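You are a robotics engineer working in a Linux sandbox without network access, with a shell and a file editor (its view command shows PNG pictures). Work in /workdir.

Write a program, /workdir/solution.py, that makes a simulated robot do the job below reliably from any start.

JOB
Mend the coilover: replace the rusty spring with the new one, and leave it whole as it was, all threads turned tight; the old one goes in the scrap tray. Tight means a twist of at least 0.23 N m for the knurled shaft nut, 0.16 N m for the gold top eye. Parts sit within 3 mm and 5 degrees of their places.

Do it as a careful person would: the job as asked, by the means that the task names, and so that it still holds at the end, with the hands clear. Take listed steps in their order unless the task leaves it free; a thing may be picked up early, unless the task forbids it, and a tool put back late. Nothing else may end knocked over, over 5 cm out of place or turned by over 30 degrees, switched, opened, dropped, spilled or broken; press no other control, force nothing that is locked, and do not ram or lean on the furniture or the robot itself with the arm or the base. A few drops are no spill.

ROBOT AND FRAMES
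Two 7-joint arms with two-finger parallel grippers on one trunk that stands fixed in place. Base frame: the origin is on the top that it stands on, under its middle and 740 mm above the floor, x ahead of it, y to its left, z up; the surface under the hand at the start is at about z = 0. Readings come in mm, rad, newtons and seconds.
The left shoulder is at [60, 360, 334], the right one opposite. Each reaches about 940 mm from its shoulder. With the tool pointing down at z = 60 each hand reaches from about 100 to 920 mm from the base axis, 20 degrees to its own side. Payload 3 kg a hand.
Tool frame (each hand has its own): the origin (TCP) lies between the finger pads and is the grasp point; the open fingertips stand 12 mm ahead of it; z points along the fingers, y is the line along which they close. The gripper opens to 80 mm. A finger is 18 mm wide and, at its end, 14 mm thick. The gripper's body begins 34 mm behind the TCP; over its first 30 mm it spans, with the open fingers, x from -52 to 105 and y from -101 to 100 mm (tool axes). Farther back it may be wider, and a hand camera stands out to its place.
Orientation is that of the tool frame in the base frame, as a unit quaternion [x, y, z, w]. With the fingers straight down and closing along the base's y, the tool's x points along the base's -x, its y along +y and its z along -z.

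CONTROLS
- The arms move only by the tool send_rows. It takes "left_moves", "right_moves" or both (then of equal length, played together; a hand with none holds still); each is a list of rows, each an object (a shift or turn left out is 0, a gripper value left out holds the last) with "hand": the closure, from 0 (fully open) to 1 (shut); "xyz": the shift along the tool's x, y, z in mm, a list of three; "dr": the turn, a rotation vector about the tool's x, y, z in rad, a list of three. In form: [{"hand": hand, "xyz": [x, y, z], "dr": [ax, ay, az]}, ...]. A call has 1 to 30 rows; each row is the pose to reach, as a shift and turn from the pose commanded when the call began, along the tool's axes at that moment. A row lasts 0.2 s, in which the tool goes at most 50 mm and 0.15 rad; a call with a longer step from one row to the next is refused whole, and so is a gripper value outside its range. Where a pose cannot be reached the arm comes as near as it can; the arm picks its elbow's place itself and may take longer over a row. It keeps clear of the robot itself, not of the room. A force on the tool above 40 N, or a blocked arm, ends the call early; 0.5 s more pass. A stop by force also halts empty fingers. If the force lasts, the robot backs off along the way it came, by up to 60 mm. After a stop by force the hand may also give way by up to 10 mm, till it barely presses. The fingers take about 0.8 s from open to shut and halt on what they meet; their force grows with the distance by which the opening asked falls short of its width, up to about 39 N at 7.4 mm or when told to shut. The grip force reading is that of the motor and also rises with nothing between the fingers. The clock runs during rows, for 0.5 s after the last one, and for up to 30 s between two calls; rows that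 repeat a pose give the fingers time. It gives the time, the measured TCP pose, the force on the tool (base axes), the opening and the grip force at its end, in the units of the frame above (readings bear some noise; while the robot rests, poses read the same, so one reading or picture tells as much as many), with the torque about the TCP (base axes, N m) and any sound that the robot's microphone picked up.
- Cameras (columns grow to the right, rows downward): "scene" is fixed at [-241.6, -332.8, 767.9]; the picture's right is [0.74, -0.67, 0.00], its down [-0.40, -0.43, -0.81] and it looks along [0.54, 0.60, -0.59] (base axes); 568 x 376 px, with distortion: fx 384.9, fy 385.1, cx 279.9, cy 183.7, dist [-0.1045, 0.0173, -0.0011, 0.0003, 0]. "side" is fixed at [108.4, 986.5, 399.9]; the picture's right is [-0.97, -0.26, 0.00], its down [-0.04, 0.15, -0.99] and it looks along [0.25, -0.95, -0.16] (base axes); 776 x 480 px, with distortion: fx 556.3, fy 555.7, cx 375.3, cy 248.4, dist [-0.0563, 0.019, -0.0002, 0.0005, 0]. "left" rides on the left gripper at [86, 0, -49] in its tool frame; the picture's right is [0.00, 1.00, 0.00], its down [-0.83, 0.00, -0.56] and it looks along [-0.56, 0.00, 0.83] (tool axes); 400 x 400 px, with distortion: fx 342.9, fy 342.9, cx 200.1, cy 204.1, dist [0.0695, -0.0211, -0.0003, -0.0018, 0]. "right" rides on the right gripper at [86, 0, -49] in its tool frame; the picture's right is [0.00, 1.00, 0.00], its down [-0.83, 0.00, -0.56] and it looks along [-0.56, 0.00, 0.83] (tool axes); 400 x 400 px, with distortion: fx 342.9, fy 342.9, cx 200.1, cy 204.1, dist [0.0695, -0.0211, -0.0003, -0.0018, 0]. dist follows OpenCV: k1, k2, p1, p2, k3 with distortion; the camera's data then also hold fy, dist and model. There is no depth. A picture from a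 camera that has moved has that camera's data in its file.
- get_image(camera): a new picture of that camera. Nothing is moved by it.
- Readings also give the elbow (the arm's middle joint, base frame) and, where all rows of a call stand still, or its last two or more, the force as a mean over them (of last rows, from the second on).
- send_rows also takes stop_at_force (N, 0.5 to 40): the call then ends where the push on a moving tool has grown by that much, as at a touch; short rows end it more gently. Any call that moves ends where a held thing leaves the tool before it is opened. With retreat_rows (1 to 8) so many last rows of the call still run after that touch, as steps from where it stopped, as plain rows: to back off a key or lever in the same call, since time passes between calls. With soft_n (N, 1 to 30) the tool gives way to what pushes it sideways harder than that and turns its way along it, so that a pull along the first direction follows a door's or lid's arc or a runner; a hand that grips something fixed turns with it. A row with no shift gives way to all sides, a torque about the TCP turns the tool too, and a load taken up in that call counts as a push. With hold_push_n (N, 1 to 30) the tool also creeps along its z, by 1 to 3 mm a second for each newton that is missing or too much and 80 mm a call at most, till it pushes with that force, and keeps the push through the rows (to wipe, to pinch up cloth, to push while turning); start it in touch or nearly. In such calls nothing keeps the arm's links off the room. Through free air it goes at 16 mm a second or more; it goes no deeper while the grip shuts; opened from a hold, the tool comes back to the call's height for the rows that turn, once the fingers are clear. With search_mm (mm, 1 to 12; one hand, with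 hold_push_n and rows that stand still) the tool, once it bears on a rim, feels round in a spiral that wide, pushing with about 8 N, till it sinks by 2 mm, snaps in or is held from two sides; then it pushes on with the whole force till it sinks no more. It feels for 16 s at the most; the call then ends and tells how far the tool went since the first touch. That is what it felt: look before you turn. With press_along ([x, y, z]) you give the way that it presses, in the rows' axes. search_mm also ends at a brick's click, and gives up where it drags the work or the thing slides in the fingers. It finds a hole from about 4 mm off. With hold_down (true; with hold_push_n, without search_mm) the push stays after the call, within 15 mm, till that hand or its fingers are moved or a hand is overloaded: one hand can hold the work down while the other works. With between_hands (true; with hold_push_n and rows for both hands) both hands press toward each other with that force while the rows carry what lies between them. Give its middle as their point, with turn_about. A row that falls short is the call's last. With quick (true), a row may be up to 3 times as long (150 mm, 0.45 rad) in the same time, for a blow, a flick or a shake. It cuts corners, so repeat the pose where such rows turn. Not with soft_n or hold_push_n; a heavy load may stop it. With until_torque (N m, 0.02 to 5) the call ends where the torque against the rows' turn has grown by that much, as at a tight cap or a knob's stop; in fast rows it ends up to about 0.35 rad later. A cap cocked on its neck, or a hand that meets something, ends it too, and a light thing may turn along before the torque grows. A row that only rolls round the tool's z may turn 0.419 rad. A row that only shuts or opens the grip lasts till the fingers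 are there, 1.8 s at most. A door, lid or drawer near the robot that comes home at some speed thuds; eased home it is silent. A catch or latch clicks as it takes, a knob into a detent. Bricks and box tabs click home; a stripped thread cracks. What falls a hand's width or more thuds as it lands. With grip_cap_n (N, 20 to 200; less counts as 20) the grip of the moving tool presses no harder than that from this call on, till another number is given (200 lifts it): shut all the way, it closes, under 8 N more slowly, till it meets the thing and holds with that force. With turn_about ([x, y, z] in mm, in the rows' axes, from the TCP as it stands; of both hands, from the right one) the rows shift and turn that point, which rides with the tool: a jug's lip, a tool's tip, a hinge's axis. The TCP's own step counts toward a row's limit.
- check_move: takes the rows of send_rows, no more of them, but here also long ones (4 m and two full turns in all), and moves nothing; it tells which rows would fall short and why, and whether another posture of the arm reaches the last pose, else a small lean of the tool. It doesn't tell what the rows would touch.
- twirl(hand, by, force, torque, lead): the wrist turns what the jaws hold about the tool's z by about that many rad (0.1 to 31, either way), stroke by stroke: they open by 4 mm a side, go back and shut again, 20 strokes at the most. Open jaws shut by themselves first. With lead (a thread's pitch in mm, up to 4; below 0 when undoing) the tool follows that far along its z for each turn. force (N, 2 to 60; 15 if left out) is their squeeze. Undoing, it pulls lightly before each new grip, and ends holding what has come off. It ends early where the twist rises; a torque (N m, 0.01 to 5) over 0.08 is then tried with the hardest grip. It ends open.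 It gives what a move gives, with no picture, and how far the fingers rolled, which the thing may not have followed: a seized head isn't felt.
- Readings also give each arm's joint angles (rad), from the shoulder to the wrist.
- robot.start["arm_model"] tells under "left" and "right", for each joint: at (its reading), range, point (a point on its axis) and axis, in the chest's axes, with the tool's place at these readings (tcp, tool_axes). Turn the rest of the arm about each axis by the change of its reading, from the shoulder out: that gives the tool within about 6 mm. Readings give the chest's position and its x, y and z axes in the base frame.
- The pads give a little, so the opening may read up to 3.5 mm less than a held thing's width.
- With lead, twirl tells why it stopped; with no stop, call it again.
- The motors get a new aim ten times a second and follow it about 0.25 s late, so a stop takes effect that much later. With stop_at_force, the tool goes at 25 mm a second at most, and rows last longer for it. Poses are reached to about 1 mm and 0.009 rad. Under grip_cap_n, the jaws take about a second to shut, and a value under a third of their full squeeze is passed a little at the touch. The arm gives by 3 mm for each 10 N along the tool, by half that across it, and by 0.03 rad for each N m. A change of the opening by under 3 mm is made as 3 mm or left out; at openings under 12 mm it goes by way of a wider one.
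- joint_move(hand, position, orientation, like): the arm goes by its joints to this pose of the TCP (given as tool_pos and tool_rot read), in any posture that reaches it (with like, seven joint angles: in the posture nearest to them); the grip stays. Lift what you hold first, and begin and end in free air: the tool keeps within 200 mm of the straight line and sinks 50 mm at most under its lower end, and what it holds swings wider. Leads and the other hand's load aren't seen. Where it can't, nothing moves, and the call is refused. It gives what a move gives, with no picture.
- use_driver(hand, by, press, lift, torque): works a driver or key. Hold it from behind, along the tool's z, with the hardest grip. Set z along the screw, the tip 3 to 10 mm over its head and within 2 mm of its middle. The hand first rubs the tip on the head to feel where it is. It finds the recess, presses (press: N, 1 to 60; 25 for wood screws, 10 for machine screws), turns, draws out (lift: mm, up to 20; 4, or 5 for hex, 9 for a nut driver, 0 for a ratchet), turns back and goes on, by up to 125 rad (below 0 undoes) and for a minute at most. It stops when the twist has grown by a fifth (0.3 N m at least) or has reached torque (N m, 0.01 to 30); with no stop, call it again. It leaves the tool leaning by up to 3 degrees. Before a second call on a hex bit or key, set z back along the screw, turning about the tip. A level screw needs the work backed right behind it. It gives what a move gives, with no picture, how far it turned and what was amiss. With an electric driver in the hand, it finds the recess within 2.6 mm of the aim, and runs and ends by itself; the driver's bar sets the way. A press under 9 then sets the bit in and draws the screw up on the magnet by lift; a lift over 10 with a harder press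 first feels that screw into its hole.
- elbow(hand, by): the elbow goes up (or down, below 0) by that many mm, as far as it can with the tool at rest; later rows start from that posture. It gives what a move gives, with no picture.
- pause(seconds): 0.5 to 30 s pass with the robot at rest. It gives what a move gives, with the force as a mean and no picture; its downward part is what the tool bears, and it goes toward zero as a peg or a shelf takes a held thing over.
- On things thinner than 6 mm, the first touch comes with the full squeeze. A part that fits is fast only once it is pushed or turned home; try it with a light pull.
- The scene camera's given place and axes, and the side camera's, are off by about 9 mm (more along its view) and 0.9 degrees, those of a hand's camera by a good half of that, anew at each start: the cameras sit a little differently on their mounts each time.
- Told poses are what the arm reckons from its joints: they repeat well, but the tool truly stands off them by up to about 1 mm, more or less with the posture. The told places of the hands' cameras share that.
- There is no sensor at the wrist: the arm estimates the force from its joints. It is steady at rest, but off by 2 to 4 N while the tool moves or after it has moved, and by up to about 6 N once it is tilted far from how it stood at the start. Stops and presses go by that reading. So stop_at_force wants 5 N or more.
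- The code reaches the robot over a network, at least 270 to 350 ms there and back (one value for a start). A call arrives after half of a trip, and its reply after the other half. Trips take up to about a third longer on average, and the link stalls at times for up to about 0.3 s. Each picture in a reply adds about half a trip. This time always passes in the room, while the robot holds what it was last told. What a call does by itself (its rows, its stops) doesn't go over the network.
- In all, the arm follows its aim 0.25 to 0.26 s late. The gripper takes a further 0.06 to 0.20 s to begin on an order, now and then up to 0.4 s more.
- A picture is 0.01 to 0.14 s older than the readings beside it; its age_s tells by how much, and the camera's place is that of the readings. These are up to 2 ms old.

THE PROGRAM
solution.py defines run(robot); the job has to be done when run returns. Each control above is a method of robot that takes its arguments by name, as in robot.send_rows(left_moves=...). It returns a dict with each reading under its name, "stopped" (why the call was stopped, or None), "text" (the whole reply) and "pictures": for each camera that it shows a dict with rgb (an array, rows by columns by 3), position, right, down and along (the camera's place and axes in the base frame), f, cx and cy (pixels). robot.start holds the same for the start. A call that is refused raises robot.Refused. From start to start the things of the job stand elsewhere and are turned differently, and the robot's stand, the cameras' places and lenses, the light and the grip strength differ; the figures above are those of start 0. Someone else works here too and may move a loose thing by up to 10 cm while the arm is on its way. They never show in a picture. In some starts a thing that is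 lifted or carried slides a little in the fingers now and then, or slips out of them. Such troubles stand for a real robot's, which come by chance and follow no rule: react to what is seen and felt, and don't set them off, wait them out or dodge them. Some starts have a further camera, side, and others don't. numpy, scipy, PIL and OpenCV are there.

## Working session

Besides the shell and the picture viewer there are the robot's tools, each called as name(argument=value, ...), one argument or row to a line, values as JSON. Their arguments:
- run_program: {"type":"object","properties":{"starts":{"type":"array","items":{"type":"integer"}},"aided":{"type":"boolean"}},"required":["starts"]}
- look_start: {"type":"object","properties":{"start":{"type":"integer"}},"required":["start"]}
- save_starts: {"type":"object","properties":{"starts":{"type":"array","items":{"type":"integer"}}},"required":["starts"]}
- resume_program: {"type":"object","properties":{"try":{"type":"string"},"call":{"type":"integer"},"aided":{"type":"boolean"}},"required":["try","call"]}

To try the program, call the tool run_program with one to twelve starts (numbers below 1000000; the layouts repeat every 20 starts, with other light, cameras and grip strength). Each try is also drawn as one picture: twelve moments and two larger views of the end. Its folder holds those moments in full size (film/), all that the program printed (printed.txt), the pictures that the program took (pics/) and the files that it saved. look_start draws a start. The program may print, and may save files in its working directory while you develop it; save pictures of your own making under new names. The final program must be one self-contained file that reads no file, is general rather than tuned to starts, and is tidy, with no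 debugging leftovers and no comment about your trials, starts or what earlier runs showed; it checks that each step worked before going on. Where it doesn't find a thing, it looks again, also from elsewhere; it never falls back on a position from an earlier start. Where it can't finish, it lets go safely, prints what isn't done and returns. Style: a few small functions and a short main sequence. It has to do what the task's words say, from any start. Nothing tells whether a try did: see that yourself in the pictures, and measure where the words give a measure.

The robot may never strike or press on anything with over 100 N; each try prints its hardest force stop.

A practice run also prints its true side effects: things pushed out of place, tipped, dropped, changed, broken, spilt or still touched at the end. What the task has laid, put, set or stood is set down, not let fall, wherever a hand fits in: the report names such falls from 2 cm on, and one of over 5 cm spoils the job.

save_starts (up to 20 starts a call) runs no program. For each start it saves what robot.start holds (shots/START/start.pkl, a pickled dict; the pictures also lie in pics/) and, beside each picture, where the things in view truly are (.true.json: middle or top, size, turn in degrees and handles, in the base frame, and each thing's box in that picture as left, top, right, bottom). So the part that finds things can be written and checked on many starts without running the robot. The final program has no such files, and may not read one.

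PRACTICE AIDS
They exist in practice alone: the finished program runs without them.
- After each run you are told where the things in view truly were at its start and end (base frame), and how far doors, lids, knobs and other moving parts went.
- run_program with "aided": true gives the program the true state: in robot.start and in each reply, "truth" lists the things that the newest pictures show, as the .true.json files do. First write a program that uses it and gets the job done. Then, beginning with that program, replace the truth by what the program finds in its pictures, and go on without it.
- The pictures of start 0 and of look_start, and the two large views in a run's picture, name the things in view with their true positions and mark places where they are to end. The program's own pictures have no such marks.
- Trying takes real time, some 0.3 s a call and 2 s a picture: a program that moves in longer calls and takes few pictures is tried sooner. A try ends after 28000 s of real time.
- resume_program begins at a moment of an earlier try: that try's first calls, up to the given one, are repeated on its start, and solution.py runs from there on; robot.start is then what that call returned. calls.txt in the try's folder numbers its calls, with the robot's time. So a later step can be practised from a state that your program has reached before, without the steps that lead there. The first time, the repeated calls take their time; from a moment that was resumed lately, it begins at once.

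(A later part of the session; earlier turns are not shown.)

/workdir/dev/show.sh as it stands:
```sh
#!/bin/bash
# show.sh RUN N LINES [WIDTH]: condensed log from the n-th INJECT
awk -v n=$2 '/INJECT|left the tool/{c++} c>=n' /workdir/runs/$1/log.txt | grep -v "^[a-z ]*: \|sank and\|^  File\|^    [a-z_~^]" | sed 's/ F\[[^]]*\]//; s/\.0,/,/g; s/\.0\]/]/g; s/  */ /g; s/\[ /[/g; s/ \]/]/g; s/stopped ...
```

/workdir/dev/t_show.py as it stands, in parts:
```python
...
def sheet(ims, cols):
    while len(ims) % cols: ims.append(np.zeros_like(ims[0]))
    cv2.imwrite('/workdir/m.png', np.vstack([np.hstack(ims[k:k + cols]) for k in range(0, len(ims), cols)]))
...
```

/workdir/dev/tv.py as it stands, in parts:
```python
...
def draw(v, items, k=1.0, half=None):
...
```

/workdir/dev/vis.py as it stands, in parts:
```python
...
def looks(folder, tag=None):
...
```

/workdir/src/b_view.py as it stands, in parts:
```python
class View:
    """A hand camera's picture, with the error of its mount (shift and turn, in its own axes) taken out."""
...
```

```bash
cd /workdir; dev/show.sh 039_start202 1 30 130; echo ======; dev/show.sh 039_start213 1 200 130 | tail -22
```

```text
 INJECT perch [211.4 -38.8 274.] [([286, -20, 6], -65, 180)]
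 put RAISED it slipped out of the fingers t459 r245/0 [211.4 -38.8 274.] w65.3 [([286, -20, 6], -65, 180)]
look perch t479 r30/0 0.27 [260.5 -14.9 32.1] tilt 88 err None None 
look perch t511 r0/20 0.56 [285.3 -20.6 6.] tilt 179 err None None 
 plan perch table r180/0 > [180 -40 0] 240/0
 pick t536 r180/0 [286.4 -20.8 13.7] w51.0 [([286, -21, 6], -65, 180)]
 put t547 r240/0 [180.7 -40.5 13.6] w51.0 [([181, -40, 6], -5, 180)]
look perch t566 r30/0 0.60 [179.9 -41.5 6.] tilt 179 err None None 
look washer t586 r0/0 0.63 [367.5 -30.4 176.] tilt 0 err None None 
 plan washer table r270/0 > [500 -140 0] 225/0
 pick t604 r270/0 [367.3 -30.4 238.9] w41.1 []
 INJECT washer [424.3 -78.1 274.5] []
 put RAISED it slipped out of the fingers t606 r251/0 [424.3 -78.1 274.5] w55.1 []
look washer t624 r180/0 0.63 [366.8 -29.8 176.] tilt 0 err None None 
 plan washer table r270/0 > [500 -140 0] 225/0
 pick t641 r270/0 [367.4 -30. 237.9] w41.1 []
 INJECT washer [424.3 -76.8 275.8] []
 put RAISED it slipped out of the fingers t644 r250/0 [424.3 -76.8 275.8] w55.1 []
look washer t660 r0/0 0.10 [384.6 -66. 29.] tilt 90 err None None 
look washer t683 r315/0 0.12 [354. -54.9 87.4] tilt 82 err None None 
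look washer t694 r0/0 0.10 [333.5 -17.5 12.] tilt 0 err None None 
look washer t712 r75/0 0.08 [337.5 -55.1 21.] tilt 90 err None None 
look washer t742 r315/0 0.13 [339.9 -31.1 27.3] tilt 83 err None None 
look washer t753 r0/0 0.11 [362.6 -2.1 12.] tilt 0 err None None 
look washer t776 r345/0 0.08 [348. -4.2 39.5] tilt 88 err None None 
look washer t800 r315/0 0.12 [351.3 -53.9 87.7] tilt 84 err None None 
look washer t814 r270/0 0.11 [374.8 -59.5 92.] tilt 0 err None None 
Not done: the bronze thrust washer cannot be found.
======
 put t552 r195/0 [261.9 -19.8 12.9] w29.1 [([263, -20, 5], -164, 0)]
look nut t573 r165/0 0.69 [262. -19.2 5.] tilt 0 err [-1. 0.8 0.] tt 0 
look perch t588 r0/0 0.67 [368. 21.1 186.] tilt 0 err [-0. 1.1 0.] tt 0 
 plan perch table r270/0 > [280 -100 0] 345/0
 pick t605 r270/0 [368. 20.4 237.4] w50.9 [([368, 20, 229], -90, 0)]
 put t615 r345/0 [280.7 -98.5 14.4] w50.9 [([281, -99, 6], -15, 0)]
look perch t630 r315/0 0.59 [280.1 -97. 6.] tilt 0 err [-0.9 1. 0.] tt 0 
look washer t647 r0/0 0.63 [367.7 21.7 176.] tilt 0 err [-0.3 1.7 0.] tt 0 
 plan washer table r270/0 > [180 -40 0] 255/0
 pick t665 r270/0 [368. 20.2 238.] w41.0 [([368, 20, 228], -90, 0)]
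 INJECT washer [274.6 -10.3 274.9] [([148, 114, 22], 140, 90)]
 put RAISED it slipped out of the fingers t667 r263/0 [274.6 -10.3 274.9] w55.0 [([148, 114, 22], 140, 90)]
look washer t684 r180/0 0.11 [383.5 -13.9 29.9] tilt 89 err [424.5 -260.9 25.9] tt 0 BAD
look washer t707 r240/0 0.07 [345.3 41.3 109.] tilt 90 err [386.3 -205.7 105.] tt 0 BAD
look washer t724 r330/0 0.09 [394.2 4.7 85.3] tilt 12 err [435.2 -242.3 81.3] tt 0 BAD
look washer t740 r0/0 0.06 [334.1 -11. 29.] tilt 89 err [375.1 -258. 25.] tt 0 BAD
look washer t768 r0/0 0.08 [330.4 -11.4 29.8] tilt 84 err [371.4 -258.4 25.8] tt 0 BAD
look washer t785 r240/0 0.08 [349.3 40.3 92.] tilt 0 err [390.3 -206.7 88.] tt 0 BAD
look washer t800 r15/0 0.10 [367.8 18.2 28.1] tilt 59 err [408.8 -228.8 24.1] tt 0 BAD
look washer t826 r30/0 0.11 [391.3 -3.9 30.3] tilt 88 err [432.3 -250.9 26.3] tt 0 BAD
look washer t843 r0/0 0.06 [331.6 -11.2 29.] tilt 90 err [372.6 -258.2 25.] tt 0 BAD
Not done: the bronze thrust washer cannot be found.
```

```bash
cd /workdir; echo 206; dev/show.sh 039_start206 1 300 140 | grep -n "INJECT\|left the tool" ; dev/show.sh 039_start206 1 300 140 | tail -52 | head -24; echo 208; dev/show.sh 039_start208 1 300 140 | tail -46 | head -10
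```

```text
206
1: STOP t365 [318.9 169.6 238.]  4 (right hand): the held thing left the tool; the commanded pose is now the measured one []
18: INJECT washer [180.1 19.4 274.4] [([195, -15, 4], -127, 0)]
60: STOP t1001 [224.4 338.6 271.3]  8 (right hand): the held thing left the tool; the commanded pose is now the measured one ['heard: thud']
70: INJECT new [219.5 373.9 274.7] [([383, 317, 61], 53, 64)]
83: INJECT new [434. 152.1 275.8] [([434, -51, 27], 45, 85)]
 STOP t1001 [224.4 338.6 271.3]  8 (right hand): the held thing left the tool; the commanded pose is now the measured one ['heard: thud']
 put RAISED it slipped out of the fingers t1001 r330/1 [224.4 338.6 271.3] w11.7 [([227, 371, 22], 81, 159)]
look new t1022 r330/0 0.58 [220.2 372.4 13.] tilt 0 err None None 
 FAIL [234.7 357.9 97.4] 135/20 at t1034 r135/20 [234.9 358.4 278.1] w80.0 [1.2 0.6 0.1 1.5 0.3 1. 1.9] None
look new t1051 r0/0 0.56 [220.2 372.5 13.] tilt 0 err None None 
look new t1066 r165/35 0.56 [220.3 372.6 13.] tilt 0 err None None 
look coupler t1078 r90/72 0.63 [180.6 161.9 84.] tilt 0 err None None 
look new t1097 r165/35 0.57 [220.4 372.5 13.] tilt 0 err None None 
 plan new damper l180/50 > [540 -60 0] 90/50
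 pick t1118 l180/50 [220. 372.7 20.8] w49.9 [([220, 373, 13], 77, 180)]
 INJECT new [219.5 373.9 274.7] [([383, 317, 61], 53, 64)]
 put RAISED it slipped out of the fingers t1120 l180/50 [219.5 373.9 274.7] w64.0 [([383, 317, 61], 53, 64)]
look new t1144 r165/35 0.00 [213.8 360. 71.] tilt 45 err [-221.2 206. 58.] tt 0 BAD
look new t1170 r270/0 0.62 [435.1 154.4 13.] tilt 0 err [0.1 0.4 0.] tt 0 
look coupler t1183 r90/72 0.63 [180.3 162. 84.] tilt 0 err [-0.7 -2. 0.] tt 0 
look new t1202 r75/0 0.60 [434.5 153.2 13.] tilt 0 err [-0.5 -0.8 0.] tt 0 
 plan new damper r180/0 > [180.3 162. 88.] 270/0
 pick RAISED something is in the way of the fingers t1222 r180/1 [434.3 153. 57.2] w72.9 [([435, 154, 13], 30, 0)]
look new t1238 r285/0 0.62 [434.9 154.3 13.] tilt 0 err [-0.1 0.3 0.] tt 0 
look coupler t1250 r90/72 0.63 [180.5 161.9 84.] tilt 0 err [-0.5 -2.1 0.] tt 0 
look new t1270 r75/0 0.59 [434.3 153.5 13.] tilt 0 err [-0.7 -0.5 0.] tt 0 
 plan new damper r0/20 > [180.5 161.9 88.] 270/20
 pick t1287 r0/20 [433.5 152.9 19.9] w50.3 [([435, 153, 13], 30, 0)]
 INJECT new [434. 152.1 275.8] [([434, -51, 27], 45, 85)]
208
look new t1214 r90/72 0.54 [317. 118. 63.] tilt 0 err [-1. -2. 0.] tt 0 
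look coupler t1223 r90/72 0.65 [179.4 122.3 84.] tilt 0 err [-0.6 -0.7 0.] tt 0 
 plan coupler damper r90/72 > [317.3 118.7 72.] 90/72
 pick t1234 r90/72 [179.5 118.4 89.3] w55.1 [([179, 123, 84], -90, 0)]
 INJECT coupler [316.4 115.2 275.3] [([233, 120, 8], -91, 0)]
 put RAISED it slipped out of the fingers t1239 r90/72 [316.4 115.2 275.3] w69.1 [([233, 120, 8], -91, 0)]
look coupler t1249 r90/72 0.09 [245.5 140.4 28.] tilt 90 err [12.5 20.4 20.] tt 0 BAD
look coupler t1279 r150/0 0.48 [232.3 119.3 8.] tilt 0 err [-0.7 -0.7 0.] tt 0 
look main t1292 r90/72 0.75 [177. 121.1 40.] tilt 0 err [-1. -0.9 0.] tt 0 
look coupler t1311 r270/0 0.64 [232.6 119. 8.] tilt 0 err [-0.4 -1. 0.] tt 0 
```

```bash
cd /workdir; echo 206; dev/show.sh 039_start206 5 300 120 | grep -v "^look coupler" | sed -n 3,40p; echo 208; dev/show.sh 039_start208 1 300 120 | tail -36 | grep -v "^look main" | head -12; echo 211;  dev/show.sh 039_start211 1 400 150 | grep -n "INJECT\|left the tool" | cut -c1-90
```

```text
206
look new t1306 r150/0 0.01 [442. 162.6 13.] tilt 0 err [31. 235.6 -12.] tt 90 BAD
look new t1337 r30/0 0.58 [410.7 -73.5 25.7] tilt 90 err [-0.3 -0.5 0.7] tt 90 
look new t1372 r120/0 0.57 [410.7 -73.6 25.7] tilt 90 err [-0.3 -0.6 0.7] tt 90 
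 plan new damper r43/0 > [400 -120 0] 225/0
 pick RAISED the fingers did not get it squarely t1395 r43/0 [410.2 -72.8 29.2] w0.0 [([410, -73, 27], 43, 90)]
look new t1419 r15/0 0.53 [408.9 -74. 25.7] tilt 90 err [-0.1 -1. 0.7] tt 90 
look new t1456 r105/0 0.54 [409. -74.1 25.7] tilt 90 err [0. -1.1 0.7] tt 90 
 plan new damper r223/0 > [540 -40 0] 285/0
 pick RAISED the fingers did not get it squarely t1474 r223/0 [409.5 -73.5 29.9] w2.3 [([409, -73, 25], 43, 90)]
look new t1496 r165/0 0.55 [408.8 -74.3 25.7] tilt 90 err [-0.2 -1.3 0.7] tt 90 
look new t1531 r105/0 0.55 [409. -74.1 25.7] tilt 90 err [0. -1.1 0.7] tt 90 
 plan new damper r193/0 > [400 -120 0] 15/0
 pick RAISED the fingers did not get it squarely t1548 r193/0 [403.3 -75.8 30.9] w2.0 [([403, -70, 27], 8, 78)]
look new t1572 r165/0 0.51 [400.3 -66.7 25.7] tilt 89 err [-0.7 -0.7 0.7] tt 90 
look new t1608 r120/0 0.61 [400.6 -66.6 25.7] tilt 89 err [-0.4 -0.6 0.7] tt 90 
 plan new damper r13/0 > [540 -60 0] 270/0
 pick RAISED the fingers did not get it squarely t1631 r13/0 [401. -67.2 29.5] w0.0 [([401, -67, 27], 13, 90)]
look new t1655 r345/0 0.51 [400.8 -67.1 25.7] tilt 89 err [-0.2 -1.1 0.7] tt 90 
look new t1689 r120/0 0.61 [400.8 -67. 25.7] tilt 89 err [-0.2 -1. 0.7] tt 90 
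 plan new damper r194/35 > [540 -60 0] 0/35
 pick RAISED the fingers did not get it squarely t1707 r193/35 [402.7 -65.9 29.] w0.0 [([401, -66, 27], 13, 90)]
Not done: the new spring did not get to the damper.
208
 plan coupler damper RAISED there is no way to take it from where it lies
look coupler t1330 r150/0 0.48 [232.3 119.1 8.] tilt 0 err [-0.7 -0.9 0.] tt 0 
look coupler t1362 r270/0 0.64 [232.5 119.1 8.] tilt 0 err [-0.5 -0.9 0.] tt 0 
 plan coupler damper RAISED there is no way to take it from where it lies
look coupler t1381 r150/0 0.48 [232.3 119.2 8.] tilt 0 err [-0.7 -0.8 0.] tt 0 
look coupler t1413 r270/0 0.64 [232.5 119.2 8.] tilt 0 err [-0.5 -0.8 0.] tt 0 
 plan coupler damper RAISED there is no way to take it from where it lies
look coupler t1433 r150/0 0.48 [232.2 119.1 8.] tilt 0 err [-0.8 -0.9 0.] tt 0 
look coupler t1464 r270/0 0.63 [232.4 119. 8.] tilt 0 err [-0.6 -1. 0.] tt 0 
 plan coupler damper RAISED there is no way to take it from where it lies
look coupler t1483 r150/0 0.48 [232.3 119.2 8.] tilt 0 err [-0.7 -0.8 0.] tt 0 
look coupler t1514 r270/0 0.64 [232.2 119. 8.] tilt 0 err [-0.8 -1. 0.] tt 0 
211
1: INJECT nut [367.9 119.5 274.9] [([368, 120, 206], 1, 0)]
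12: INJECT perch [261. -39.7 273.8] [([286, 2, 11], -69, 12)]
22: STOP t596 [368.8 119.2 216.]  6 (right hand): the held thing left the tool; the comman
27: INJECT washer [224.1 34.3 274.4] [([281, 68, 10], 60, 163)]
38: INJECT seat [233. 191.9 274.4] [([282, 167, 6], -49, 0)]
44: INJECT seat [281.8 166.2 274.7] [([279, 170, 6], -50, 0)]
69: INJECT rusty [218.5 123.1 275.9] [([220, 123, 101], -90, 0)]
81: INJECT new [282.8 339.9 180.3] [([277, 353, 13], -166, 0)]
92: STOP t1364 [277.3 353.2 144.1]  4 (right hand): the held thing left the tool; the comm
131: STOP t1754 [202.6 20.5 157.6]  5 (right hand): the held thing left the tool; the comm
141: INJECT perch [259. -40.4 242.] [([268, -26, 6], -43, 0)]
161: INJECT eye [275.8 258.6 210.1] [([187, 288, 14], -73, 81)]
```

```bash
cd /workdir/dev; cat > t_over2.py <<'E'
from t_bad import *
Ls = [l for l in looks(sys.argv[1], 'search') if float(sys.argv[2]) < l['clock']][:int(sys.argv[3])]
sheet([draw(View(l['pic'], l['err']), [], 1.2) for l in Ls], 3)
E
python3 t_over2.py ../runs/039_start202 660 3
```

```text
(no output)
```

View /workdir/m.png

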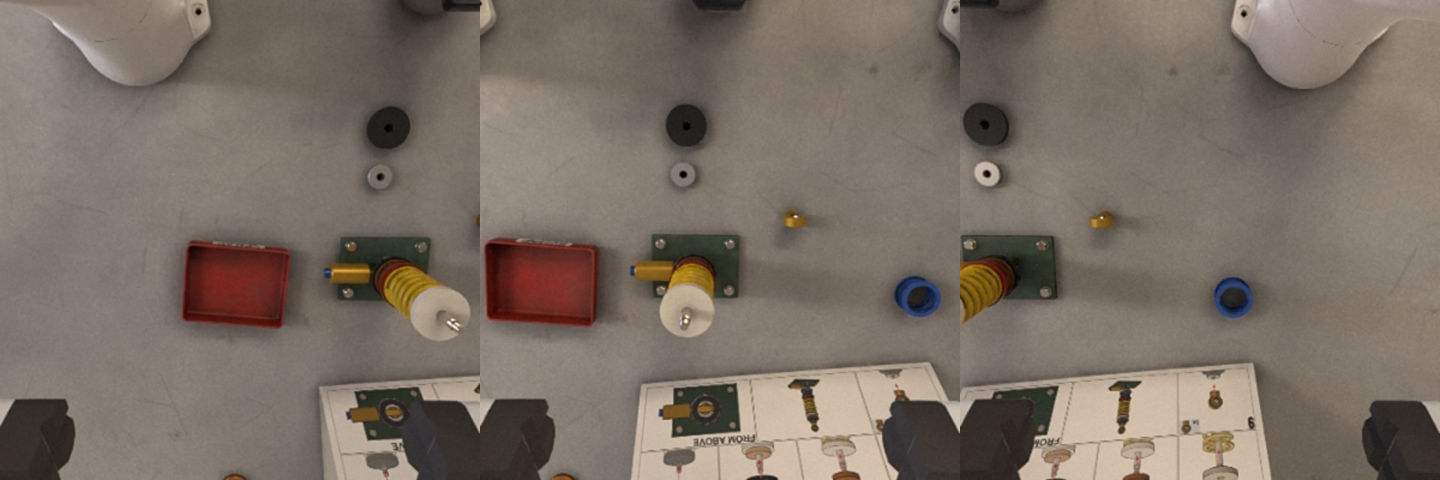

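```bash
cd /workdir; grep -A8 "INJECT flip perch" runs/038_start216/log.txt | sed 's/  */ /g' | cut -c1-210; sed -n '495,507p' runs/038_start216/calls.txt | tr '\n' ';'; echo; dev/show.sh 039_start211 12 40 175 | cut -c1-175 | head -24; grep -h "^survey" runs/03[6-9]_start214/log.txt runs/038_start216/log.txt | cut -c1-170
```

```text
 INJECT flip perch
 plan perch damper r265/-62 > [ 400 -120 0] 195/60
 pick t1029 r265/-62 [218. 70.1 237.9] w50.5 F[ 1.3 -0.3 -0.8] [([218.0, 69.0, 230.0], -104.0, 0)]
 JOINT True [ 406.6 -118.2 360. ] 195/60 from 196/59 stopped (right hand): the arm was blocked; the commanded pose is now the measure
 STOP t1039 [ 402.8 -110.1 255.9] stopped in row 5 (right hand): the arm was blocked; the commanded pose is now the measured one []
 FAIL [ 406.6 -118.2 51. ] 195/60 at t1039 r196/60 [ 402.8 -110.1 255.9] w50.5 F[-0.3 -0.7 -3.6] [ 0.7 0.4 -0.2 1.8 0.3 2. 0.2] None
 put RAISED the arm did not get there t1039 r196/60 [ 402.8 -110.1 255.9] w50.5 F[-0.3 -0.7 -3.6] [([397.0, -112.0, 261.0], 33.0, 122)]
 STOP t1041 [ 403.5 -109.8 272.2] stopped in row 1 (right hand): the arm was blocked; the commanded pose is now the measured one []
 STOP t1042 [ 402.5 -110.8 277. ] stopped in row 2 (right hand): the arm was blocked; the commanded pose is now the measured one []
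495 1014.3 s send_rows;496 1015.7 s send_rows;497 1019.4 s joint_move;498 1020.9 s send_rows;499 1025.3 s send_rows;500 1027.3 s send_rows;501 1029.8 s send_rows;502 1031.0 s send_rows;503 1032.6 s send_rows;504 1038.1 s joint_move;505 1039.8 s send_rows;506 1041.1 s send_rows;507 1042.2 s send_rows;
 INJECT eye [275.8 258.6 210.1] [([187, 288, 14], -73, 81)]
 put RAISED it slipped out of the fingers t2206 r29/0 [275.8 258.6 210.1] w53.0 [([187, 288, 14], -73, 81)]
look eye t2228 r29/0 0.35 [190.5 292. 15.7] tilt 31 err [5.5 5. 1.7] tt 81 dh 13 BAD
look eye t2240 r270/0 0.41 [184.4 289.2 13.4] tilt 81 err [-0.6 2.2 -0.6] tt 81 dh 6 
 plan eye damper r114/50 > [280 220 0] 30/50
Traceback (most recent call last):
RecursionError: maximum recursion depth exceeded
survey t56 [269.3  20.1] err [1.3 0.1] tray [-0.6  0.4] new [ 1.5 -0.9] leaf [ 3.3 -0.8] tower [ 540 -380] 75/72 cam [ 3.3 -0.9  1. ] [0.5 0.1 0.3]
survey t52 [219.1  69.4] err [ 1.1 -0.6] tray [6.2 0.5] new [ 6.5 -2.7] leaf [18.  -1.9] tower [420 -20] 120/72 cam [ 2.4 -2.5 -7.6] [-0.2  0.2  0.4]
```

```bash
cd /workdir && ls && cat build.sh && wc -l src/*
```

```text
__pycache__
build.sh
dev
m.png
m_scene.png
pics
runs
shots
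solution.py
src
src_v1
src_v2
start0
z0.png
#!/bin/bash
cd /workdir; cat src/*.py "$@" > solution.py; python3 -m py_compile solution.py
  193 src/a_parts.py
  217 src/b_view.py
  172 src/c_arm.py
  191 src/d_bench.py
  287 src/e_job.py
 1060 total
```

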